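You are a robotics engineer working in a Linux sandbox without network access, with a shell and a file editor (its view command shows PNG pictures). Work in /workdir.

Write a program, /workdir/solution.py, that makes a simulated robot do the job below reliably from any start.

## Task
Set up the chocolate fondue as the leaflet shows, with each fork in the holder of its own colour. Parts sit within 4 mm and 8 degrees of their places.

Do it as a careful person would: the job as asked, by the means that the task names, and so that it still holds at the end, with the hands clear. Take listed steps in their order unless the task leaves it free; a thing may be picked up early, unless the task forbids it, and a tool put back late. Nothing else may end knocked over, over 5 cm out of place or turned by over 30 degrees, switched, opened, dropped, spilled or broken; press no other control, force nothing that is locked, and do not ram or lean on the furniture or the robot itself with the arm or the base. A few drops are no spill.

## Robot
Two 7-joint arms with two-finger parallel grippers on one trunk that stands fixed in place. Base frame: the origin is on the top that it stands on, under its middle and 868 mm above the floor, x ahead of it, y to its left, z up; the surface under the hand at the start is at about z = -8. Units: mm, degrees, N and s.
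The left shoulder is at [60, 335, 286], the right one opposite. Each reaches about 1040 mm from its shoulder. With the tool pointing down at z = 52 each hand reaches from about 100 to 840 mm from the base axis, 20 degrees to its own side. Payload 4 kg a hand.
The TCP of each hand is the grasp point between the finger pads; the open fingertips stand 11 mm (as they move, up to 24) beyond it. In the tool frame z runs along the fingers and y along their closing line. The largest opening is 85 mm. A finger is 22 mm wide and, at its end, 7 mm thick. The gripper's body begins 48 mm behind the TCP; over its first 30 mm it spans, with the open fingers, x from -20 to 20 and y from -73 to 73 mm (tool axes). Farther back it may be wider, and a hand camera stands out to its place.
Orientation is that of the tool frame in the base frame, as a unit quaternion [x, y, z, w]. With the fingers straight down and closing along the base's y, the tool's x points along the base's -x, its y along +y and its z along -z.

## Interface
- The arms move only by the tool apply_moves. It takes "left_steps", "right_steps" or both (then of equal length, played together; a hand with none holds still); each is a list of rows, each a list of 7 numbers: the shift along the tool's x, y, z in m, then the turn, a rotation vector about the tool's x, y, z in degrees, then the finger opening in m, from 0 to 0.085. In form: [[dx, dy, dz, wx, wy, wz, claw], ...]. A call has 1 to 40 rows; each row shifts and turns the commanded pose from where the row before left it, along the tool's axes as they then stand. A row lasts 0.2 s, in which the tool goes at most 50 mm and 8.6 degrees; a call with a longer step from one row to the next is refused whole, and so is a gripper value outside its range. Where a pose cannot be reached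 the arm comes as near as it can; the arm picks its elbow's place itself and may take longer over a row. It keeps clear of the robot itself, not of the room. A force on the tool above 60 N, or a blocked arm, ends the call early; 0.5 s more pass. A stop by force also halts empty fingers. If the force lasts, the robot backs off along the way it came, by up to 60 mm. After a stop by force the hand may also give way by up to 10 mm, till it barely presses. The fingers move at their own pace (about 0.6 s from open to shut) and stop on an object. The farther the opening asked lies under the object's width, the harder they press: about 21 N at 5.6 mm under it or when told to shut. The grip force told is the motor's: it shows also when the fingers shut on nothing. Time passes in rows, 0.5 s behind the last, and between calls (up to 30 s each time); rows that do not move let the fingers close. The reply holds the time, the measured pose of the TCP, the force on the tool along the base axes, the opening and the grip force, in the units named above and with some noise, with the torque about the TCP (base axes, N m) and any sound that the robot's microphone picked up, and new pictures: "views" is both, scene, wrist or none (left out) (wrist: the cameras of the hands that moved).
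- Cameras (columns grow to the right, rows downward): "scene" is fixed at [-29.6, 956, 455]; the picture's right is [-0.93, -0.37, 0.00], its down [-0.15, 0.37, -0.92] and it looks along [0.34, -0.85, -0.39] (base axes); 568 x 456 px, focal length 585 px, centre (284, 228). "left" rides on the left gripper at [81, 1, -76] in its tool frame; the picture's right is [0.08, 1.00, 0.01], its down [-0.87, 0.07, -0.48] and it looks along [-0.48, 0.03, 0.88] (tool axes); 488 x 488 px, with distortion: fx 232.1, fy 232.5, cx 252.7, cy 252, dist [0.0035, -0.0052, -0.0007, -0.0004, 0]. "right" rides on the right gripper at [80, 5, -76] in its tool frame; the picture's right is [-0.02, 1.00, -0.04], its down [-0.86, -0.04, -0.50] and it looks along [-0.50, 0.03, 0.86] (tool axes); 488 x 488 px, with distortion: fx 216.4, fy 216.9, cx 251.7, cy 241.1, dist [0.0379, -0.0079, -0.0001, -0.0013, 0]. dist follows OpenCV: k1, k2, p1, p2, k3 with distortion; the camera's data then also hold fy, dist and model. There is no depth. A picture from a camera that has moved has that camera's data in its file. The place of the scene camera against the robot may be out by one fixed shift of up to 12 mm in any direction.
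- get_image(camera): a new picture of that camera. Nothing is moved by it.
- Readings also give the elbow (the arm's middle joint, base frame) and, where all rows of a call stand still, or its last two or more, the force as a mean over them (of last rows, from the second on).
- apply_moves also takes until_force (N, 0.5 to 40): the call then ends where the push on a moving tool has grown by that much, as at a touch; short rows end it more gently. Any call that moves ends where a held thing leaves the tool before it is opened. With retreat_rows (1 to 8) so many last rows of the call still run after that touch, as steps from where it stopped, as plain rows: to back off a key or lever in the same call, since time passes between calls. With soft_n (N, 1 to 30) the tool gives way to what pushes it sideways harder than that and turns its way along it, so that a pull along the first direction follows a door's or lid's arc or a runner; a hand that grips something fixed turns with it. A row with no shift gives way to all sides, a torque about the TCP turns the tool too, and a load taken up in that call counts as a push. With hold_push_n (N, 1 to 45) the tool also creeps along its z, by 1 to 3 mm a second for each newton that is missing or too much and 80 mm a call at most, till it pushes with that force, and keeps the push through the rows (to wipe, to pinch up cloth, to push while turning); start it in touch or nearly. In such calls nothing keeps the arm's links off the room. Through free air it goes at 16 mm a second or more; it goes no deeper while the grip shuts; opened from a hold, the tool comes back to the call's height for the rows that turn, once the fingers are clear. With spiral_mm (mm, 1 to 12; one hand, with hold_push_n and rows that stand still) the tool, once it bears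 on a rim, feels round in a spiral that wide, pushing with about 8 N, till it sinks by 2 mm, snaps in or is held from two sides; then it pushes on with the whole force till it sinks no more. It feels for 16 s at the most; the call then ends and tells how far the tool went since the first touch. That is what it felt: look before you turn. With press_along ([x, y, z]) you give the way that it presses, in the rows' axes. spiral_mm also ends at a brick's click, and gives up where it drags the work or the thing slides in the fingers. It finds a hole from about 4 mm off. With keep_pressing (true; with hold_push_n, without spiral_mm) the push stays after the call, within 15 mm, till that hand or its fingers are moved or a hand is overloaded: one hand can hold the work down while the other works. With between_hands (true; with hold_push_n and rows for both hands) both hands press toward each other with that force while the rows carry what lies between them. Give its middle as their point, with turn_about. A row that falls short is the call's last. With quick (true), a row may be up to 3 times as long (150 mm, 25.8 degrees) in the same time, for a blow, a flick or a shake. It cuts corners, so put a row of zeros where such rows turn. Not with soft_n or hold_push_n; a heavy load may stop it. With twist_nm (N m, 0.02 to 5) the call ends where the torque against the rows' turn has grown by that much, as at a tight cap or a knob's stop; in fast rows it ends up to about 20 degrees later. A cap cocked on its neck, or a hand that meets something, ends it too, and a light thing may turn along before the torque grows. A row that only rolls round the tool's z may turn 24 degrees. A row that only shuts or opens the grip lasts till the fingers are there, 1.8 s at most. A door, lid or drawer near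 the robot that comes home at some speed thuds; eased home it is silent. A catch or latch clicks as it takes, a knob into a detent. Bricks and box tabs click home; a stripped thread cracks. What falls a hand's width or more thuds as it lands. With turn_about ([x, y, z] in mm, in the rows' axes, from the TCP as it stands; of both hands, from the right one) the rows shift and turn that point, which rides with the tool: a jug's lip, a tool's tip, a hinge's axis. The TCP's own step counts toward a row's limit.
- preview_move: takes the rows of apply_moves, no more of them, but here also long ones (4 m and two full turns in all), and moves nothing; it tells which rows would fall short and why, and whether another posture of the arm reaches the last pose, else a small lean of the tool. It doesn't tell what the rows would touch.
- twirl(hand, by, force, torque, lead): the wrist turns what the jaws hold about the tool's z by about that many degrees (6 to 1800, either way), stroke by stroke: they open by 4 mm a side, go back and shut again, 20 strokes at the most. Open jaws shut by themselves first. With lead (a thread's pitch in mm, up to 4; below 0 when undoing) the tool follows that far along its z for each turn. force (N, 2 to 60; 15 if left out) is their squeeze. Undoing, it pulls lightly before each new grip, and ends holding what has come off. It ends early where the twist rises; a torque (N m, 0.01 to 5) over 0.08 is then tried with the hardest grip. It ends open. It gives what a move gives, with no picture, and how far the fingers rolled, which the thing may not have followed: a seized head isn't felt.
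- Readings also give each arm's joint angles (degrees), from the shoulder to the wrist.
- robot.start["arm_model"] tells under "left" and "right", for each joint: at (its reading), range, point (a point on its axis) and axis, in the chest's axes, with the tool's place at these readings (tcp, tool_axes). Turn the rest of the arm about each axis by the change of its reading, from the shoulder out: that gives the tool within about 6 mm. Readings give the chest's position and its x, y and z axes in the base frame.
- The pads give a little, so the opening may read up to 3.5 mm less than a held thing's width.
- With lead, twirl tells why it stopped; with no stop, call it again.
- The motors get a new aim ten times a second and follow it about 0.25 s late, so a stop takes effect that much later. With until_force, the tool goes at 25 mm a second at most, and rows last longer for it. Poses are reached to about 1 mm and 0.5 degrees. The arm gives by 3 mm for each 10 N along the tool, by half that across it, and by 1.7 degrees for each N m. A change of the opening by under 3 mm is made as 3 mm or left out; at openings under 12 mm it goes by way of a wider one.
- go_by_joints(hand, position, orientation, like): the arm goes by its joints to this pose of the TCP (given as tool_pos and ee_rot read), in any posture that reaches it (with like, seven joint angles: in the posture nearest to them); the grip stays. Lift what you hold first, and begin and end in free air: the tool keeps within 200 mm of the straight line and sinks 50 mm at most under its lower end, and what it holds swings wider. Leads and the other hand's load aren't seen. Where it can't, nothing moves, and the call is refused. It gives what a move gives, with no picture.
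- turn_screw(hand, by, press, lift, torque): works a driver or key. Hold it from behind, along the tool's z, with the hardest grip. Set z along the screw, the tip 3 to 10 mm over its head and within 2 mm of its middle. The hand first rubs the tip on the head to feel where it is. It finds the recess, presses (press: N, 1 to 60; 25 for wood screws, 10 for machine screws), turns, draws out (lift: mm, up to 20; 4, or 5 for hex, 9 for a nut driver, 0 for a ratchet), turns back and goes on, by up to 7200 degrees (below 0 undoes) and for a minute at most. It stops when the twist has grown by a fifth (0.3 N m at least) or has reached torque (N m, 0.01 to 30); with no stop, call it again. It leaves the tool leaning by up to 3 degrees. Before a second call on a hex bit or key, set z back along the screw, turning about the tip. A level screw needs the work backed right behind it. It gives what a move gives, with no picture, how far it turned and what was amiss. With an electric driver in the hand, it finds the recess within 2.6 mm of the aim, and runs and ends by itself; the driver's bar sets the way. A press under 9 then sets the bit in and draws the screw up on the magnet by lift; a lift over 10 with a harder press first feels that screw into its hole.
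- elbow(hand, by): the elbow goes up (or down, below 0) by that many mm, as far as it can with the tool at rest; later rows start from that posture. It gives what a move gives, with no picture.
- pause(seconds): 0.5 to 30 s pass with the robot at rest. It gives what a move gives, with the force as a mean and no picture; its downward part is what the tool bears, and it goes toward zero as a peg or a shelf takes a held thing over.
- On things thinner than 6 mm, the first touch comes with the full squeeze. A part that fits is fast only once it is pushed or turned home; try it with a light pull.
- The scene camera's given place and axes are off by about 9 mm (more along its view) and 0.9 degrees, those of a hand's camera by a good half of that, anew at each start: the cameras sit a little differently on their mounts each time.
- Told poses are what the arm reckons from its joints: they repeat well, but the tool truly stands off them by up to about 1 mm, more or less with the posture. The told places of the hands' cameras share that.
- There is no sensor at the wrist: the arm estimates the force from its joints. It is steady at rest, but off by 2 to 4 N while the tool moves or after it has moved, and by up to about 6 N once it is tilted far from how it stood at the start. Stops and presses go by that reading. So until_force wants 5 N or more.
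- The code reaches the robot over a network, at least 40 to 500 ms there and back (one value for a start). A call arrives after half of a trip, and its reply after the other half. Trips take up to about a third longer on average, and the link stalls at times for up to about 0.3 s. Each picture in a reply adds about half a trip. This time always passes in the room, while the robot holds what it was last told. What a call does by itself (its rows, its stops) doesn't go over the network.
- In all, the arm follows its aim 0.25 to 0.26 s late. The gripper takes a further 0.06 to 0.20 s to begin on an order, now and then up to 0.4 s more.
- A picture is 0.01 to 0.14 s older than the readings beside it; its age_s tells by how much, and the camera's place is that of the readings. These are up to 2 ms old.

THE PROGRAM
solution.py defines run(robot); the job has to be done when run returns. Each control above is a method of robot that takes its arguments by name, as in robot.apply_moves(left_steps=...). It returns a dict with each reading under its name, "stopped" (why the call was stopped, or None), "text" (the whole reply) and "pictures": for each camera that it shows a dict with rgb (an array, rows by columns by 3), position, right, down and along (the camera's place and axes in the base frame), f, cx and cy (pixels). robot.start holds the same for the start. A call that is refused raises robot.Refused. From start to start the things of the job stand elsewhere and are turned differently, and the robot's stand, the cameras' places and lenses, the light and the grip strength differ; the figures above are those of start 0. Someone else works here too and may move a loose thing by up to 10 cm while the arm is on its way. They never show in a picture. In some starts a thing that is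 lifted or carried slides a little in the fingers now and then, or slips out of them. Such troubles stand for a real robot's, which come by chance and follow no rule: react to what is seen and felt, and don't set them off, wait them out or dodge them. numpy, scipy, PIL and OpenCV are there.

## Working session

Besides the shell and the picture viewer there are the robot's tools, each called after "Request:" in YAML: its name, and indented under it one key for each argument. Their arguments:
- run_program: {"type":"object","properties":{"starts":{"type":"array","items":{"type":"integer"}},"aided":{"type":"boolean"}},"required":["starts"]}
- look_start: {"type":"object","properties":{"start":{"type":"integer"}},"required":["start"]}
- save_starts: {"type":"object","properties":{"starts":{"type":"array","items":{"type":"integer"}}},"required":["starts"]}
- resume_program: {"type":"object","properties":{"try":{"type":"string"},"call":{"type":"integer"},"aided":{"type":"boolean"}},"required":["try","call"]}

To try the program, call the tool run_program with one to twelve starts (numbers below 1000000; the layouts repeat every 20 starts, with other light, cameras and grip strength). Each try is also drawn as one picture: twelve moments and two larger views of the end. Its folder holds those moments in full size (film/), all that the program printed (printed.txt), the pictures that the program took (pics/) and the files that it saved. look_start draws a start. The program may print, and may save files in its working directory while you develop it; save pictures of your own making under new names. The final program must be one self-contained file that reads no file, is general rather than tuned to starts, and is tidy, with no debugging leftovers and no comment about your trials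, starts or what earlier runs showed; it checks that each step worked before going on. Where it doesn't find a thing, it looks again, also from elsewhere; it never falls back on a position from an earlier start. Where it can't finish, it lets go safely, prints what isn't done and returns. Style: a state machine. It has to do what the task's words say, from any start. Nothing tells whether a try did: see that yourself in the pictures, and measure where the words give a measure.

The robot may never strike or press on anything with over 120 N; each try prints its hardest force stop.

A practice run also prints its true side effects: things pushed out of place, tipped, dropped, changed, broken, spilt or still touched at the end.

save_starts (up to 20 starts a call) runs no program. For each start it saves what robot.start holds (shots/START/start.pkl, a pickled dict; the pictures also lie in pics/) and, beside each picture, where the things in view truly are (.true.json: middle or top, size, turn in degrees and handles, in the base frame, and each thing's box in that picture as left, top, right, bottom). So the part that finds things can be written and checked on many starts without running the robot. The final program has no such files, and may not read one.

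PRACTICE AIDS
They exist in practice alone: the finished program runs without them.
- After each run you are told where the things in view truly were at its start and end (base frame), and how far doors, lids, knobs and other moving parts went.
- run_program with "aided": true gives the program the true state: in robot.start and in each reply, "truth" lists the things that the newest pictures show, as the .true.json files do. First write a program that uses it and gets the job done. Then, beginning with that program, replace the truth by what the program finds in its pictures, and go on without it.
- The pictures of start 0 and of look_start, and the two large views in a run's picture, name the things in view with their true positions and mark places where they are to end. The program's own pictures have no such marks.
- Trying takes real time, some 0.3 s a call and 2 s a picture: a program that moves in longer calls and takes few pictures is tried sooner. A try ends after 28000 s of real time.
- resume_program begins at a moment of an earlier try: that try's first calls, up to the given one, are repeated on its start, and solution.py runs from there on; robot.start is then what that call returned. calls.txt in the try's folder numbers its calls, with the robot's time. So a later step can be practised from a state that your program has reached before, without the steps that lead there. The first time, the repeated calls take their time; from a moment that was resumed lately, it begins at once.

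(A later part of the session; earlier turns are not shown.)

```bash
cd /workdir && cat src/50_arm.py src/60_plan.py src/70_scene.py
```

```text
# ---------------------------------------------------------------- the arms

TOUCH = 7.0


class Trouble(Exception):
    """A step did not work."""


def pose_of(stance):
    """The pose of a stance: x, y, z, yaw, tilt and roll, where the yaw counts whole turns of the wrist too."""
    return Pose(stance[:3], frame(*stance[3:]))


def sweep(stances, speed=30.0, rate=7.0):
    """Poses along straight lines through the stances, at most `speed` mm and `rate` degrees apart."""
    poses = []
    for a, b in zip(stances, stances[1:]):
        count = int(np.ceil(max(norm(b[:3] - a[:3]) / speed, np.abs(b[3:] - a[3:]).sum() / rate)))
        poses += [pose_of(a + (b - a) * (k + 1) / count) for k in range(count)]
    return poses


class Arm:
    UPPER_ARM, FOREARM, WRIST = 421.0, 314.5, 310.0
    CORNERS = np.array([[0, 75, -50], [0, -75, -50], [100, 0, -95], [82, 0, -155], [-60, 0, -100],
                        [46, 0, -310], [-46, 0, -310], [0, 46, -310], [0, -46, -310]])

    def __init__(self, link, name):
        self.link, self.name = link, name
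        self.side = 1 if name == "left" else -1
        self.shoulder = np.array([60.0, 335.0 * self.side, 286.0])
        self.opening = 85.0
        self.mounting, self.white = np.zeros(6), np.ones(3)

    def reading(self, key):
        return np.array(self.link.reply[f"{self.name}_{key}"], float)

    @property
    def tool(self):
        return Pose(self.reading("tool_pos"), Rotation.from_quat(self.reading("ee_rot")).as_matrix())

    @property
    def gap(self):
        return float(self.reading("finger_gap"))

    @property
    def stance(self):
        return self.stance_at(self.tool, self.reading("joint angles")[6])

    def stance_at(self, tool, wrist_roll=0.0):
        return np.r_[tool.p, angles(tool.R, self.bearing(tool) - 180 - self.side * wrist_roll)]

    def bearing(self, tool):
        wrist = tool.p - self.WRIST * tool.axis - self.shoulder
        return np.degrees(np.arctan2(wrist[1], wrist[0]))

    def ease(self, tool):
        """How far the arm is from its joint limits and from the other arm's column, roughly in degrees."""
        wrist = tool.p - self.WRIST * tool.axis - self.shoulder
        out, span = np.hypot(*wrist[:2]), norm(wrist)
        bend = (span ** 2 - self.UPPER_ARM ** 2 - self.FOREARM ** 2) / (2 * self.UPPER_ARM * self.FOREARM)
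        if abs(bend) >= 1 or out < 110:
            return -90.0
        bend = np.arccos(bend)
        slope = np.arctan2(wrist[2], out) - np.arctan2(self.UPPER_ARM * np.sin(bend),
                                                       self.UPPER_ARM * np.cos(bend) + self.FOREARM)
        bearing = self.bearing(tool)
        forearm = polar(np.cos(slope), bearing, np.sin(slope))
        hinge = unit(np.cross(forearm, tool.axis))
        pitch, twist, roll = np.degrees(np.arccos(np.clip(
            [forearm @ tool.axis, hinge @ polar(1, bearing + 90), -hinge @ tool.R[:, 1]], -1, 1)))
        bend = np.degrees(bend)
        room = norm(tool(self.CORNERS)[:, :2] - self.shoulder[:2] * (1, -1)).min() - 90
        return min(2 * (145 - bend), bend - 20, 117 - pitch, pitch - 12, 80 - twist, 0.6 * (172 - roll), 0.7 * room)

    def rows(self, poses):
        steps = [a.inverse() @ b for a, b in zip([self.tool] + poses, poses)]
        return {f"{self.name}_steps": np.array([[*s.p / 1000, *rotvec(s.R), self.opening / 1000] for s in steps]).tolist()}

    def can_follow(self, stances):
        """Whether the arm could go through the stances.  Nothing is moved."""
        if min(map(self.ease, sweep(stances))) < -15:
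            return False
        poses = sweep([self.stance] + stances, 400, 60)
        return "fall short" not in self.link.ask("preview_move", **self.rows(poses))["text"]

    def follow(self, poses, still=1, views="none", **options):
        """Runs the tool through the poses.  Returns why the robot stopped early, or None."""
        poses = poses + [poses[-1] if poses else self.tool] * still
        while poses:
            batch, poses = poses[:40], poses[40:]
            reply = self.link.call("apply_moves", **self.rows(batch), views="none" if poses else views, **options)
            if reply["stopped"]:
                return reply["stopped"]
            if not options and (norm(self.tool.p - batch[-1].p) > 8 or norm(rotvec(self.tool.R.T @ batch[-1].R)) > 3):
                raise Trouble(f"the {self.name} arm did not get where it was sent")
        return None

    def travel(self, stances, **options):
        """A move through free air."""
        stopped = self.follow(sweep([self.stance] + stances), **options)
        if stopped:
            raise Trouble(stopped)

    def move(self, goal, speed, **options):
        """A straight move to a pose nearby.  Returns why it stopped early, or None."""
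        start = self.stance
        return self.follow(sweep([start, np.r_[goal.p, angles(goal.R, start[3])]], speed), **options)

    def feel_to(self, goal, speed):
        """Moves toward the goal till something is in the way.  Returns how far short of it the tool is."""
        for _ in range(4):
            before = self.tool.p
            if not self.move(goal, speed, until_force=TOUCH) or norm(self.tool.p - before) < 2:
                break
        return norm(self.tool.p - goal.p)

    def set_fingers(self, opening):
        self.opening = float(np.clip(opening, 0, 85))
        self.follow([], still=2)

    def unwind(self, tool):
        """Goes to a pose in free air with the elbow upright."""
        bearing = self.bearing(tool)
        like = [-self.side * bearing, 15, 0, 85, 0, 80, self.side * (bearing - 180 - self.stance_at(tool)[3])]
        self.link.call("go_by_joints", hand=self.name, position=tool.p.tolist(), like=[float(a) for a in like],
                       orientation=Rotation.from_matrix(tool.R).as_quat().tolist())

    def look(self):
        self.follow([], views="wrist")
        if self.name not in self.link.reply["pictures"]:
            raise Trouble(f"the {self.name} camera gave no picture")
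        view = View(self.link.reply["pictures"][self.name], self.tool, self.gap)
        view.adjust(self.mounting, self.white)
        return view


class Link:
    """The robot and its newest readings."""

    def __init__(self, robot):
        self.robot, self.reply = robot, robot.start

    def ask(self, control, **arguments):
        try:
            return getattr(self.robot, control)(**arguments)
        except self.robot.Refused as refusal:
            raise Trouble(f"the robot refused {control}: {refusal}") from None

    def call(self, control, **arguments):
        self.reply = self.ask(control, **arguments)
        return self.reply
# ---------------------------------------------------------------- planning

RELEASE_PLAY = 12.0


def hand_points(gap):
    """Points on the hand in tool axes: (the pads, the rest of the fingers, the body)."""
    fingers = finger_bodies(gap)
    return np.concatenate(fingers[:2]), np.concatenate(fingers[2:]), np.concatenate(PALM + BEHIND_PALM)


class Terrain:
    """The height of everything on the table, as maps that are grown by several margins."""
    CORNER, CELL, SHAPE = np.array([-50.0, -750.0]), 1.5, (520, 1000)
    MARGINS = (1.5, 3, 6, 9, 15, 24)

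    def __init__(self, ground, items):
        self.ground, heights = ground, ground.copy()
        for item in items:
            points = item.surface()
            np.maximum.at(heights, self.cells(points), points[:, 2])
        self.maps, done = [], 0
        for margin in self.MARGINS:
            size = 2 * round((margin - done) / self.CELL) + 1
            heights = cv2.dilate(heights, cv2.getStructuringElement(cv2.MORPH_ELLIPSE, (size, size)))
            self.maps.append(heights + margin)
            done = margin

    @classmethod
    def cells(cls, points):
        index = np.clip(np.round((points[..., :2] - cls.CORNER) / cls.CELL).astype(int), 0, np.array(cls.SHAPE) - 1)
        return index[..., 0], index[..., 1]

    @classmethod
    def points(cls):
        index = np.stack(np.indices(cls.SHAPE), -1)
        return np.concatenate([cls.CORNER + cls.CELL * index, 0 * index[..., :1]], -1)

    def clearance(self, points):
        """The widest of the margins that the points keep from everything beside and below them."""
        cells, kept = self.cells(points), 0.0
        for margin, heights in zip(self.MARGINS, self.maps):
            if (points[:, 2] < heights[cells]).any():
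                break
            kept = margin
        return kept

    def lift_needed(self, points):
        """How much higher the points must be to keep the widest margin."""
        return float((self.maps[-1][self.cells(points)] - points[:, 2]).max())


def standing_grasps(kind):
    """Ways to hold a part that is about upright: (cost, the tool's pose in the part's axes)."""
    grip = kind.grip
    for yaw in around(48):
        wall = grip.offset * frame(yaw)[:, 1]
        if any((t.x or t.y) and norm(wall[:2] - (t.x, t.y)) < t.radius + 22 for t in kind.tubes):
            continue
        for tilt in range(-40, 41, 5):
            R, aside = frame(yaw, tilt), np.clip(0.25 * tilt, -7, 7)
            for rank, tip in enumerate(grip.tips):
                touch = wall + (tip + (PAD_HALF_WIDTH - abs(aside)) * np.sin(np.radians(abs(tilt)))) * UP
                yield 2 * rank, Pose(touch - R @ [aside, 0, tip_reach(grip.width)], R)


def lying_grasps(kind):
    """Ways to hold a fallen part with the corners of the pads, which reach a little beyond its axis."""
    grip = kind.grip
    for yaw, tilt in product(around(12), range(-170, 181, 10)):
        R, a = frame(yaw, tilt), np.radians(tilt)
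        for (rank, height), beyond in product(enumerate(grip.lying), np.minimum(11, grip.width / 2 + np.array([5, -2, -3.2]))):
            inset = beyond / (abs(np.sin(a)) + abs(np.cos(a)))
            touch = [np.copysign(PAD_HALF_WIDTH - inset, -np.sin(2 * a)), 0, tip_reach(grip.width) - inset]
            yield rank + 40 / beyond, Pose(height * UP - R @ touch, R)


def strain(arm, tool):
    """A cost that is zero where the arm reaches straight down with ease, and endless where it does not reach."""
    _, tilt, roll = angles(tool.R)
    if abs(tilt) > 62 or abs(roll) > 30:
        return np.inf
    ease = min(arm.ease(tool), arm.ease(tool.moved(70 * UP)))
    slant = 0.003 * tilt ** 2 + 0.005 * max(tilt, 0) ** 2 + 0.01 * roll ** 2
    return np.inf if ease < 2 else slant + 0.02 * max(0, 22 - ease) ** 2


def crowding(terrain, tool, hand):
    """A cost for the hand's nearness to things, endless where it would touch them."""
    pads, fingers, body = (terrain.clearance(tool(points)) for points in hand)
    return 12 / pads + 30 / fingers + 60 / body if pads and fingers >= 3 and body >= 3 else np.inf


@dataclass
class Plan:
    """How one arm takes an item to its place."""
    cost: float
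    arm: Arm
    item: Item
    held: Pose      # the tool, in the part's axes
    opening: float
    place: Pose     # where the part is to end


def resting_places(base, kind, held, lean):
    """Poses in which a part that is held so can be set down on the board.

    It lies only along the far side, where a slanted hand has room to take it from either end.
    """
    tilt = np.degrees(np.arctan2(held.R[2, 0], held.R[2, 2])) + 180
    places = []
    for yaw, side in product((0, 180) if lean else around(12), {lean, -lean}):
        R = frame(base.pose.yaw + yaw, wrap(tilt + side)) @ held.R.T
        raised = kind.grip.width / 2 if lean else kind.height / 2
        for x, y in product((-390, -300, -240, 240, 300, 360), (85, 115) if lean else (-70, -10, 50, 110)):
            spot = base.pose(np.array([x, y, -SLAB_THICKNESS]) * base.size)
            places.append(Pose(spot + raised * UP - kind.height / 2 * R[:, 2], R))
    return places


def best_place(arm, terrain, held, targets, hand):
    """Of the part's poses that will do, the best for a tool at `held` in the part's axes: (cost, pose)."""
    best = np.inf, None
    for cost, k in sorted((strain(arm, target @ held), k) for k, target in enumerate(targets)):
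        if cost >= best[0]:
            break
        cost += crowding(terrain, (targets[k] @ held).moved(6 * UP), hand)
        if cost < best[0]:
            best = cost, targets[k]
    return best


def plan_grasps(arm, item, terrain, targets, failed):
    """Some cheap and different ways to pick the item up and to set it down at one of `targets(arm, held)`."""
    grip, options = item.kind.grip, []
    for cost, held in (standing_grasps if item.pose.lean < 45 else lying_grasps)(item.kind):
        pick = item.pose @ held
        cost += strain(arm, pick)
        if cost < np.inf:
            cost += sum(8 for other in failed if norm(rotvec(other.R.T @ pick.R)) < 25)
            options += [(cost + extra, held, min(grip.width + spare, 85)) for spare, extra in ((24, 0), (13, 3), (7, 14))]
    hands = {opening: hand_points(opening) for opening in {o[2] for o in options}}
    picks = [(cost + crowding(terrain, item.pose @ held, hands[opening]), held, opening)
             for cost, held, opening in options]
    plans, releasing = [], hand_points(grip.width + RELEASE_PLAY)
    for cost, held, opening in sorted(picks, key=first):
        if cost == np.inf or len(plans) == 12:
            break
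        if all(norm(rotvec(plan.held.R.T @ held.R)) > 12 for plan in plans):
            more, target = best_place(arm, terrain, held, targets(arm, held), releasing)
            if target:
                plans.append(Plan(cost + more, arm, item, held, opening, target))
    return plans


def route(arm, terrain, start, goal, body, floor):
    """Stances that take the tool up, across and down to the goal, with all of `body` above the floor."""
    def crossing(via):
        flat = [np.r_[s[:2], 0, s[3:]] for s in (start, via, goal)]
        level = max(max(terrain.lift_needed(points), floor - points[:, 2].min())
                    for points in (pose(body) for pose in [pose_of(flat[0])] + sweep(flat, 25)))
        stances = [np.r_[s[:2], max(s[2], level), s[3:]] for s in (start, via, goal)]
        ease = min((arm.ease(pose) for pose in sweep(stances, 25)), default=90)
        return 30 * max(0, 8 - ease), level + 0.3 * (via[0] - middle[0]), stances

    middle = (start + goal) / 2
    ways = [crossing(middle)]
    if ways[0][0] > 0:
        ways += [crossing(np.r_[middle[:3] + (ahead, 0, 0), start[3:] + share * (goal[3:] - start[3:])])
                 for ahead in (0, 50, 110) for share in (0, 0.5, 1)]
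    return min(ways, key=lambda way: way[0] + way[1])[2] + [goal]
# ---------------------------------------------------------------- what is known of the table

SIGHT_LINE = turn([0, -15, 0]) @ UP     # in tool axes: where the camera looks just past the fingers


def camera_at(eye, yaw, tilt):
    R = frame(yaw, tilt)
    return Pose(np.asarray(eye, float) - R @ CAMERA_IN_TOOL, R)


def looking_at(point, distance, yaw, tilt):
    return camera_at(point - distance * frame(yaw, tilt) @ SIGHT_LINE, yaw, tilt)


def close_views(point, heading):
    """Tool poses that show a point from one side, each with the angle by which it is off the line of sight."""
    ray = frame(heading, 12) @ SIGHT_LINE
    for yaw, tilt in product(heading + around(12), (12, 0, -15, -30, -45)):
        off = np.degrees(norm(ray - frame(yaw, tilt) @ SIGHT_LINE))
        if off < 24:
            yield off, camera_at(point - 170 * ray, yaw, tilt)


class Base:
    """The granite base as one hand's camera has measured it."""

    def __init__(self, views, slab):
        found = {}
        for colour in COLOURS:
            holder = Kind("holder", BASE.tubes[:1], [(colour, 36, 5, 10, 0.6), (colour, 20, 0, 9, 0.4),
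                                                     (colour, 36, 15, 20, -0.7)])
            score, found[colour] = candidates(holder, views, slab.p, (150, 150), 1)[0]
            if score < 0.4:
                raise Trouble(f"the {colour} holder is not in sight")
        seen = np.array([found[c] for c in COLOURS])
        middle = seen.mean(0)
        ahead = np.sign((found["blue"] + found["green"] - 2 * middle) @ slab.R[:, 0])
        axes = slab.R @ np.diag([ahead, ahead, 1])
        local = (seen - middle) @ axes
        spots = np.sign(local) * np.abs(HOLDER_SPOTS[0])
        match = (local @ [1, 1j, 0]) @ (spots @ [1, -1j, 0]) / (spots ** 2).sum()
        rough = Pose(middle, axes @ spin(np.degrees(np.angle(match))))
        fits = [fit(BASE.scaled(abs(match)), rough @ Pose(np.zeros(3), spin(half_turn)), views,
                    (3, 3, 0.1, 0, 0, 2), (2, 1.2, 1), growth=0.03) for half_turn in (0, 180)]
        if fits[0].support < max(0.6, fits[1].support):
            raise Trouble("the base does not look as the leaflet shows")
        self.pose, self.size = Pose(fits[0].pose.p, spin(fits[0].pose.yaw)), abs(match) * fits[0].growth
        self.holders = dict(zip(COLOURS, spots))
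        sheets = np.array([SlabPicture(self.pose).of(v) for v in views])
        sheets = np.ma.masked_equal(sheets, 0)
        self.speckles = np.float32(np.ma.median(sheets * 128 / sheets.mean((1, 2), keepdims=True), 0).filled(0))

    def seen_in(self, view, search=8):
        """The base's pose according to one view, from its speckles; None if too few of them show."""
        pose = self.pose
        for reach in (search, 3):
            sheet = SlabPicture(pose)
            pixels = sheet.track(self.speckles, view, reach)
            good = np.isfinite(pixels[:, 0])
            if good.sum() < 10:
                return None
            rays, spots = view.rays(pixels[good]), pose.inverse()(sheet.place(sheet.spots[good]))

            def misfit(x):
                moved = pose.nudged(np.r_[x[:3], 0, 0, x[3]])
                apart = (view.on_level(rays, moved.p[2]) - moved(spots))[:, :2].ravel()
                return np.r_[soften(apart / 0.25), (moved.p[2] - self.pose.p[2]) / 0.3]

            result = least_squares(misfit, np.zeros(4))
            pose = pose.nudged(np.r_[result.x[:3], 0, 0, result.x[3]])
        return pose if np.median(np.abs(result.fun)) < 1.5 else None

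    def anchor(self, view):
        """Corrects a view's place by where it shows the base."""
        view.pose = self.pose @ (self.seen_in(view) or self.pose).inverse() @ view.pose
        return view

    @property
    def board_level(self):
        return self.pose.p[2] - SLAB_THICKNESS * self.size

    def ground(self, surroundings=False):
        """Heights of the table, the board and the slab; if asked, with room left for what stands round the board."""
        x, y, _ = np.moveaxis(self.pose.inverse()(Terrain.points()), -1, 0) / self.size
        beside, behind = np.abs(x - BOARD_MIDDLE[0]) - BOARD_HALF[0], y - BOARD_MIDDLE[1] - BOARD_HALF[1]
        on_board = (beside < 0) & (np.abs(y - BOARD_MIDDLE[1]) < BOARD_HALF[1])
        heights = np.where(on_board, 0, -BOARD_THICKNESS)
        heights = np.where((np.abs(x) < 134) & (np.abs(y) < 84), SLAB_THICKNESS, heights)
        if surroundings:
            heights = np.where((x < 0) & (beside > 39) & (y > 0), 42, heights)
            heights = np.where((x < 0) & (beside > 110), 85, heights)
            heights = np.where((behind > 15) & (x < 290), np.minimum(1.9 * (behind - 15), 270), heights)
        return np.float32(self.board_level + heights * self.size)


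def find_glass(views, base):
    """The drinking glass that stands beyond the board's left end."""
    beyond = base.pose(np.array([-520, 0, -SLAB_THICKNESS * base.size]))
    (_, point), kind = max(((candidates(kind, views, beyond, (160, 70), 1)[0], kind) for kind in GLASSES),
                           key=lambda found: found[0][0])
    return Item(kind, Pose(point))
```

```bash
cd /workdir && cat dev.py exp5.py exp4.py build.sh lf.sh lv.sh sh.py rep.py; ls runs | tail -30
```

```text
# ======================= DEV TAIL =======================
import pickle as _pk, time as _tm, traceback as _tb
_LOG=[]; _TXT=[]; _ST={'state':'', 'step':'','quiet':0}
def _f(v,d=1): return '['+' '.join(f'{x:.{d}f}' for x in np.ravel(v))+']'
def _n(*a): _TXT.append(' '.join(str(x) for x in a))
def _ps(p): return f'{_f(p.p)} lean {p.lean:.1f} yaw {p.yaw:.1f}'
_NM=lambda st:{'burner cup':'cup','fuel tub':'fuel','pot':'chocolate pot'}.get(st,st.replace('fork','dip').rstrip(' 123'))
_print=print
def print(*a): _n('PRINT',*a); 'test drop' in a[0] or _print(*[str(x)[:70] for x in a])
_ask=Link.ask
def _logged(self,control,**a):
    r=_ask(self,control,**a); h=a.get('hand') or ('left' if 'left_steps' in a else 'right'); _ST['n']=_ST.get('n',0)+1
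    if control=='preview_move':
        if 'fall short' in r['text']: _n('  preview',r['text'][:170])
        return r
    e={k:v for k,v in r.items() if k!='pictures'}; e['pictures']={}; e['n']=_ST['n']
    for c,p in (r.get('pictures') or {}).items():
        if c==h or c=='scene': e['pictures'][c]=dict(p)
    job=_ST['job']; e['in_hand']=job.in_hand and (job.in_hand.p,job.in_hand.R)
    _LOG.append((_ST['step'],_ST['state'],h,e))
    if _ST['state'] not in('find_base','measure_base','survey','search') or r['stopped'] or 'out of reach' in r['text']:
        R=Rotation.from_quat(r[h+'_ee_rot']).as_matrix()
        _n(f"  #{_ST['n']} {h[0]} {control[:2]} {len(a.get(h+'_steps',[]))}",*[k[:5] for k in a if k not in(h+'_steps','views','hand','position','like','orientation')],'p',_f(r[h+'_tool_pos']),'a',_f(angles(R,-150)),'F',_f(r[h+'_contact_force']),'gap',r[h+'_finger_gap'],'j',_f(r[h+'_joint angles'],0),'STOP '+str(r['stopped'])[:90] if r['stopped'] else '', 'PIC' if e['pictures'] else '')
        known=('t:','left_','right_','chest','left joints','right joints','head pan')
        for l in r['text'].split('\n'):
            if l.strip() and not l.startswith(known) and l.strip()!=str(r['stopped']): _n('     TEXT',l[:200])
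        nm=_NM(_ST['step'])
        if e['pictures']:
            for t in r.get('truth') or []:
                if nm and nm in t['name'] and 'centre' in t and (nm!='leg' or norm(np.array(t['centre'][:2])-r[h+'_tool_pos'][:2])<35): _n('     TRUE',t['name'],t['centre'],'z',t.get('foot_top_z'),'tilt',t.get('tilt'),'yaw',t.get('yaw'))
    return r
Link.ask=_logged
def _wrap(name):
    f=getattr(Fondue,name)
    def g(self,*a,**k):
        _ST['state']=name; _ST['step']=getattr(getattr(self,'step',None),'name',''); _n('==',_ST['step'],name,f"t={self.link.reply['t']}")
        out=f(self,*a,**k)
        if name=='measure_base':
            b=self.bases.get(self.arm.name); b and _n('  base',_ps(b.pose),round(b.size,4),_f(self.arm.mounting,2))
        if name in('survey',):
            for i in self.loose: _n('  loose',i.kind.name,_ps(i.pose))
        if name=='choose' and out==self.approach: P=self.plan; _n('  plan' if self.direct else '  plan REST',self.step.name,P.arm.name,_f(angles((P.item.pose@P.held).R,-150),0),'held',_f(angles(P.held.R),0),'open',round(P.opening),'cost',round(P.cost,1),'place',_ps(P.place))
        if name in('seat',) and self.in_hand: _n('  part rel target',_ps(self.target.inverse()@self.arm.tool@self.in_hand))
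        return out
    g.__name__=name; setattr(Fondue,name,g)
for _name in 'find_base measure_base survey search choose approach grasp lift carry seat centre rest release verify recover audit finish'.split():
    if hasattr(Fondue,_name): _wrap(_name)
_fit=fit
def fit(kind,pose,views,*a,**k):
    r=_fit(kind,pose,views,*a,**k)
    if 0: _n(f'   fit {kind.name} v{len(views)} sup {r.support:.2f} n {r.count} ok {int(convincing(kind,r,views))} d',_f(r.pose.p-pose.p),'rot',_f(rotvec(r.pose.R@pose.R.T)),'->',_ps(r.pose))
    return r
_conf=Fondue.confirm
def _c(self,item,views,*a):
    r=_conf(self,item,views,*a); f=_fit(item.kind,r or item.pose,views,(1,1,.5,.3,.3,.5),others=[t for t in self.things() if t is not item])
    if r is False or a or _ST['state'] not in('verify',): _n(f'   confirm {item.kind.name} v{len(views)} sup {f.support:.2f} n {f.count}',r and ('d '+_f(r.p-item.pose.p)+' -> '+_ps(r)+' mid '+_f(r(item.kind.height/2*UP)))); return r
Fondue.confirm=_c
_hold=Fondue.check_hold
def _h(self,view,*x):
    a,g=self.in_hand,self.grasped; _hold(self,view,*x); f=_fit(self.step.kind,view.tool@self.in_hand,[view],(.1,)*6,(1.2,))
    _n(f'   hold sup {f.support:.2f} n {f.count}','SLID' if g is not self.grasped else '','d',_f(self.in_hand.p-g.p),'rot',_f(rotvec(self.in_hand.R@g.R.T)),'->',_ps(view.tool@self.in_hand))
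Fondue.check_hold=_h
_insp=Fondue.inspect
def _i(self,item):
    st=_ST['state']; _ST['state']='inspect'; _n('   INSPECT',item.kind.name,'mid',_f(item.middle),'lean',round(item.pose.lean)); n=len(self.loose); _insp(self,item); _ST['state']=st
    _n('   INSPECTED',len(self.loose)==n and (_f(self.loose[-1].middle),round(float(self.loose[-1].pose.lean),1),'VAGUE'*int(self.loose[-1].vague),_f(self.loose[-1].pose.axis,2)))
Fondue.inspect=_i
_ff=Fondue.find_fallen
def _g(self,kind,*a):
    r=_ff(self,kind,*a); _n('   fallen',kind.name,f'{r.support:.2f} lead {r.lead:.3f} @{_f(r.pose(kind.height/2*UP),1)} lean {r.pose.lean:.1f} {_f(r.pose.axis,2)}'); return r
Fondue.find_fallen=_g
_fs=Fondue.find_standing
def _k(self,kind,*a):
    r=_fs(self,kind,*a); r and _n('   standing',kind.name,f'{r.support:.2f}',_ps(r.pose)); return r
Fondue.find_standing=_k
_seen=Base.seen_in
def _s(self,view,*a,**k):
    r=_seen(self,view,*a,**k); _n('   base seen',None if r is None else (_f(r.p-self.pose.p,2),round(float(r.yaw-self.pose.yaw),2))); return r
Base.seen_in=_s
def run(robot):
    job=_ST['job']=Fondue(robot); job.MOST_SETBACKS=_ST.get('most',10)
    try: job.run()
    except Exception: _n(_tb.format_exc()); _print(_tb.format_exc()[-600:])
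    finally:
        open('log.txt','w').write('\n'.join(_TXT)+'\n')
        for *_,e in _LOG:
            for p in e['pictures'].values(): p['rgb']=cv2.imencode('.jpg',np.ascontiguousarray(np.uint8(p['rgb'])[...,::-1]),[cv2.IMWRITE_JPEG_QUALITY,98,cv2.IMWRITE_JPEG_SAMPLING_FACTOR,cv2.IMWRITE_JPEG_SAMPLING_FACTOR_444])[1]
        _pk.dump(dict(log=_LOG,cal={h:(a.mounting,a.white) for h,a in job.arms.items()},bases={h:(b.pose.p,b.pose.R,b.size) for h,b in job.bases.items()}),open('log.pkl','wb'))
# take parts higher up and slanted, while the program believes the planned grasp
_grasp0=Fondue.grasp
def _grasp(self):
    rng=_ST['rng']; nm=self.step.kind.name; most={'leg':27,'burner cup':12,'flame ring':9,'fuel tub':5,'pot':16}.get(nm,27 if 'fork' in nm else 0)
    if self.step.name in _ST['done'] or not most: return _grasp0(self)
    _ST['done'].add(self.step.name); nominal=self.plan.held; d=rng.uniform(.45,1)*most; a=rng.uniform(-3,3)*(most==27)
    tip=Pose(np.array([0,0,22.])); off=nominal.moved(d*UP)@tip@Pose(np.zeros(3),turn([0,a,0]))@tip.inverse(); _n('FAKE SLIDE',round(d),round(a,1))
    self.plan.held=off
    try: out=_grasp0(self)
    finally: self.plan.held=nominal
    self.in_hand=self.grasped=self.grasped@off@nominal.inverse(); return out
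Fondue.grasp=_grasp
_run=run
def run(robot):
    _ST['rng']=np.random.default_rng(int(np.sum(robot.start['pictures']['scene']['rgb'][:50]))); _ST['done']=set(); _run(robot)
# drop some parts once on their way, then let the program recover
_carry0=Fondue.carry
def _carry(self):
    if self.step.name not in _ST['drops']: return _carry0(self)
    _ST['drops'].remove(self.step.name); arm=self.arm; rng=_ST['rng']
    goal = self.plan.place.moved((self.step.entry + 32) * UP) @ self.in_hand.inverse()
    poses=sweep([arm.stance]+self.way(self.terrain(), arm.stance, arm.stance_at(goal), Item(self.step.kind, self.in_hand)))[:40]
    k0=next(i for i,p in enumerate(poses) if norm((p.p-arm.tool.p)[:2])>2); k=max(k0-2,0)+int(rng.integers(0,4)); rows=arm.rows(poses[:k+3])
    for r in list(rows.values())[0][k:]: r[6]=min(arm.gap+14,85)/1000
    self.link.call('apply_moves',**rows,views='none'); _n('DROP',self.step.name,k,len(poses)); arm.set_fingers(0)
    raise Trouble('test drop')
Fondue.carry=_carry
_run=run
def run(robot):
    rng=_ST['rng']=np.random.default_rng(int(np.sum(robot.start['pictures']['scene']['rgb'][:50])))
    _ST['drops']=[f'leg {k}' for k in rng.permutation([1,2,3])[:2]]+[str(c)+' fork' for c in rng.permutation(COLOURS)[:2]]; _ST['most']=17; _run(robot)
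#!/bin/bash
cd /workdir
python3 - "$@" <<'P'
import glob,sys
s="\n\n".join(open(f).read().strip("\n")+"\n" for f in sorted(glob.glob('src/[0-9]*.py')))
open('core.py','w').write(s)
for f in sys.argv[1:]: s+="\n\n"+open(f).read()
open('solution.py','w').write(s); compile(s,'solution.py','exec')
P
#!/bin/bash
# lf.sh RUN FROM TO : condensed log between two patterns
awk "/$2/{on=1} on{print} on&&/$3/{exit}" /workdir/runs/$1/log.txt | sed 's/ j \[[^]]*\]//; s/STOP stopped in row.*/STOP/; s/np.float64//' | grep -v "^  #.*gap [0-9.]* *\(PIC\)\?$\|^==.*\(choose\|recover\|release\|grasp\|lift\)\|^  loose\|base seen (" | cut -c1-170
#!/bin/bash
# lv.sh RUN PATTERN N
grep -A$3 -m1 "$2" /workdir/runs/$1/log.txt | sed 's/ j \[[^]]*\]//; s/STOP stopped in row/STOP/; s/ (\(left\|right\) hand): the force on the tool.*//' | cut -c1-165
"""sh.py RUN n n n .. : pictures with the in-hand model drawn"""
from lg import *
import sys
L,b,s=loadrun(sys.argv[1]); ims=[]
K={'burner cup':CUP,'fuel tub':TUB,'flame ring':FLAME,'leg':LEG,'pot ring':RING,'pot':POT,**{k.name:k for k in FORKS.values()}}
for n,step,state,h,e,mk in L:
    if str(n) in sys.argv[2:]:
        v=mk(); im=u8(v.colour).copy()
        if e['in_hand']:
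            P,_=visible_outline(K[step.rstrip(' 123')].scaled(s),v.tool@Pose(*e['in_hand']),v,())
            for q in v.project(P): cv2.circle(im,tuple(int(round(x)) for x in q),0,(0,255,0),-1)
        cv2.putText(im,str(n),(4,18),0,.6,(255,255,0),2); ims.append(im)
mont(ims,'v/a.png',3,1)
"""rep.py RUN..: slides, slips, final offsets"""
from off import *
import sys,glob
NM=lambda st:{'burner cup':'cup','fuel tub':'fuel','pot':'chocolate pot'}.get(st,st.replace('fork','dip').rstrip(' 123'))
for d in sorted(sum((glob.glob(f'runs/{a}*') for a in sys.argv[1:]),[])):
    D=pickle.load(open(d+'/log.pkl','rb')); p,R,s=D['bases']['left']; b=Pose(p,R); ref=None; o=[]; last={}; lastc=None
    for step,state,h,e in D['log']:
        tool=Pose(np.array(e[h+'_tool_pos']),Rotation.from_quat(e[h+'_ee_rot']).as_matrix())
        if e['stopped'] and 'left the tool' in e['stopped']: o.append(f"SLIP {step}/{state}#{e['n']} z{tool.p[2]:.0f}"); ref=None
        if not e['pictures']: continue
        for t in e.get('truth') or []: last[t['name']]=t
        T=[t for t in e.get('truth') or [] if step and NM(step) in t['name'] and 'centre' in t]
        if not T: continue
        t=min(T,key=lambda t:norm(tool.p-t['centre'])); c=tool.inverse()(t['centre'])
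        if state=='grasp': ref=c
        elif state in('lift','carry','seat') and ref is not None and norm(c-ref)>2.5: o.append(f"slide {step}/{state}#{e['n']} {(c-ref).round().astype(int)} tilt{t['tilt']}"); ref=c
    f=[]
    for c in COLOURS:
        t=last.get(c+' dipping fork')
        if t:
            l=b.inverse()(np.array(t['centre'])); f.append(f"{norm(np.abs(l[:2])-np.abs(HOLDER_SPOTS[0,:2])*s):.1f}/{t['tilt']}")
    print(d[5:],'forks',' '.join(f),'|','; '.join(o))
018_start46
018_start48
018_start49
019_start61
019_start62
019_start63
019_start64
019_start65
019_start66
019_start67
019_start69
019_start73
020_start70
020_start71
020_start72
020_start74
020_start75
020_start76
020_start77
020_start78
020_start79
020_start80
020_start81
020_start88
021_start64
021_start70
021_start72
021_start76
021_start77
021_start80
```

```bash
cd /workdir && grep -n "FAKE\|PRINT" runs/021_start72/log.txt | cut -c1-150; echo; grep -n "FAKE\|PRINT" runs/021_start76/log.txt | cut -c1-150; echo;  grep -n "FAKE\|PRINT" runs/021_start70/log.txt | cut -c1-150; python3 rep.py 021 | cut -c1-600
```

```text
57:FAKE SLIDE 9 -0.0
109:FAKE SLIDE 5 0.0
161:PRINT The flame ring may have moved.
192:FAKE SLIDE 7 -0.0
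243:FAKE SLIDE 21 0.6
328:FAKE SLIDE 23 -1.9
483:PRINT leg 3: neither hand can get at it
507:PRINT leg 3: neither hand can get at it
532:PRINT leg 3: neither hand can get at it
557:PRINT leg 3: neither hand can get at it
583:PRINT leg 3: neither hand can get at it
607:PRINT leg 3: neither hand can get at it
631:PRINT leg 3: neither hand can get at it
656:PRINT leg 3: neither hand can get at it
682:PRINT leg 3: neither hand can get at it
707:PRINT leg 3: neither hand can get at it
712:PRINT Not done: leg 3, pot ring, pot, red fork, yellow fork, green fork, blue fork

57:FAKE SLIDE 7 0.0
114:FAKE SLIDE 5 0.0
163:FAKE SLIDE 7 0.0
214:FAKE SLIDE 22 0.3
292:FAKE SLIDE 24 -2.0
377:FAKE SLIDE 13 1.2
572:FAKE SLIDE 13 0.0
623:FAKE SLIDE 13 0.1
675:FAKE SLIDE 23 -2.5
833:PRINT yellow fork: the fingers shut to 0.0 mm
875:PRINT yellow fork: neither hand can get at it
983:FAKE SLIDE 19 -1.1
1053:PRINT green fork: neither hand can get at it
1075:PRINT green fork: neither hand can get at it
1097:PRINT green fork: neither hand can get at it
1137:PRINT green fork: neither hand can get at it
1176:PRINT green fork: neither hand can get at it
1216:PRINT green fork: neither hand can get at it
1305:PRINT green fork: neither hand can get at it
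1410:PRINT green fork: neither hand can get at it
1415:PRINT Not done: green fork, blue fork

53:FAKE SLIDE 11 0.0
105:FAKE SLIDE 5 0.0
157:FAKE SLIDE 5 -0.0
215:FAKE SLIDE 25 -1.7
227:PRINT leg 1: it slipped out of the fingers
261:PRINT leg 1: it slipped out of the fingers
333:FAKE SLIDE 18 0.2
345:PRINT leg 2: it slipped out of the fingers
434:FAKE SLIDE 20 -0.4
584:FAKE SLIDE 9 0.0
635:FAKE SLIDE 12 1.5
689:FAKE SLIDE 25 1.4
694:PRINT yellow fork: the fingers shut to 0.0 mm
731:PRINT yellow fork: stopped in row 12 (right hand): the held thing left the tool; the commanded pose is now the measured one
871:FAKE SLIDE 19 -1.5
921:FAKE SLIDE 19 -1.8
1033:PRINT The fondue is set up.
021_start64 forks 3.2/2 2.5/2 3.0/2 2.7/2 | slide leg 1/seat#167 [ 2  1 -1] tilt2; slide leg 2/seat#207 [3 0 0] tilt3; slide red fork/carry#316 [19  1  1] tilt14; slide red fork/seat#325 [4 1 0] tilt17; slide red fork/seat#385 [-1  2 -1] tilt1
021_start70 forks 3.0/3 2.7/2 2.5/2 2.7/2 | SLIP leg 1/lift#144 z161; SLIP leg 1/lift#169 z136; SLIP leg 2/lift#215 z149; SLIP yellow fork/carry#422 z334
021_start72 forks 137.8/0 82.8/0 193.0/0 249.3/0 | slide leg 2/seat#221 [3 1 0] tilt7
021_start76 forks 3.3/3 30.5/31 202.3/0 3.2/2 | 
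021_start77 forks 2.7/2 2.9/2 2.9/2 2.8/2 | slide red fork/seat#312 [3 0 0] tilt1; slide yellow fork/carry#330 [7 3 2] tilt9; slide yellow fork/seat#350 [ 2 -1 -1] tilt10; slide yellow fork/seat#370 [ 3 -1 -2] tilt13; SLIP yellow fork/seat#400 z155; slide green fork/seat#496 [-3  2  0] tilt1
021_start80 forks 3.1/2 3.0/3 2.5/2 2.5/2 | slide leg 1/seat#202 [3 2 0] tilt7; slide red fork/carry#528 [5 1 0] tilt4; slide red fork/seat#533 [ 4  0 -1] tilt8
```

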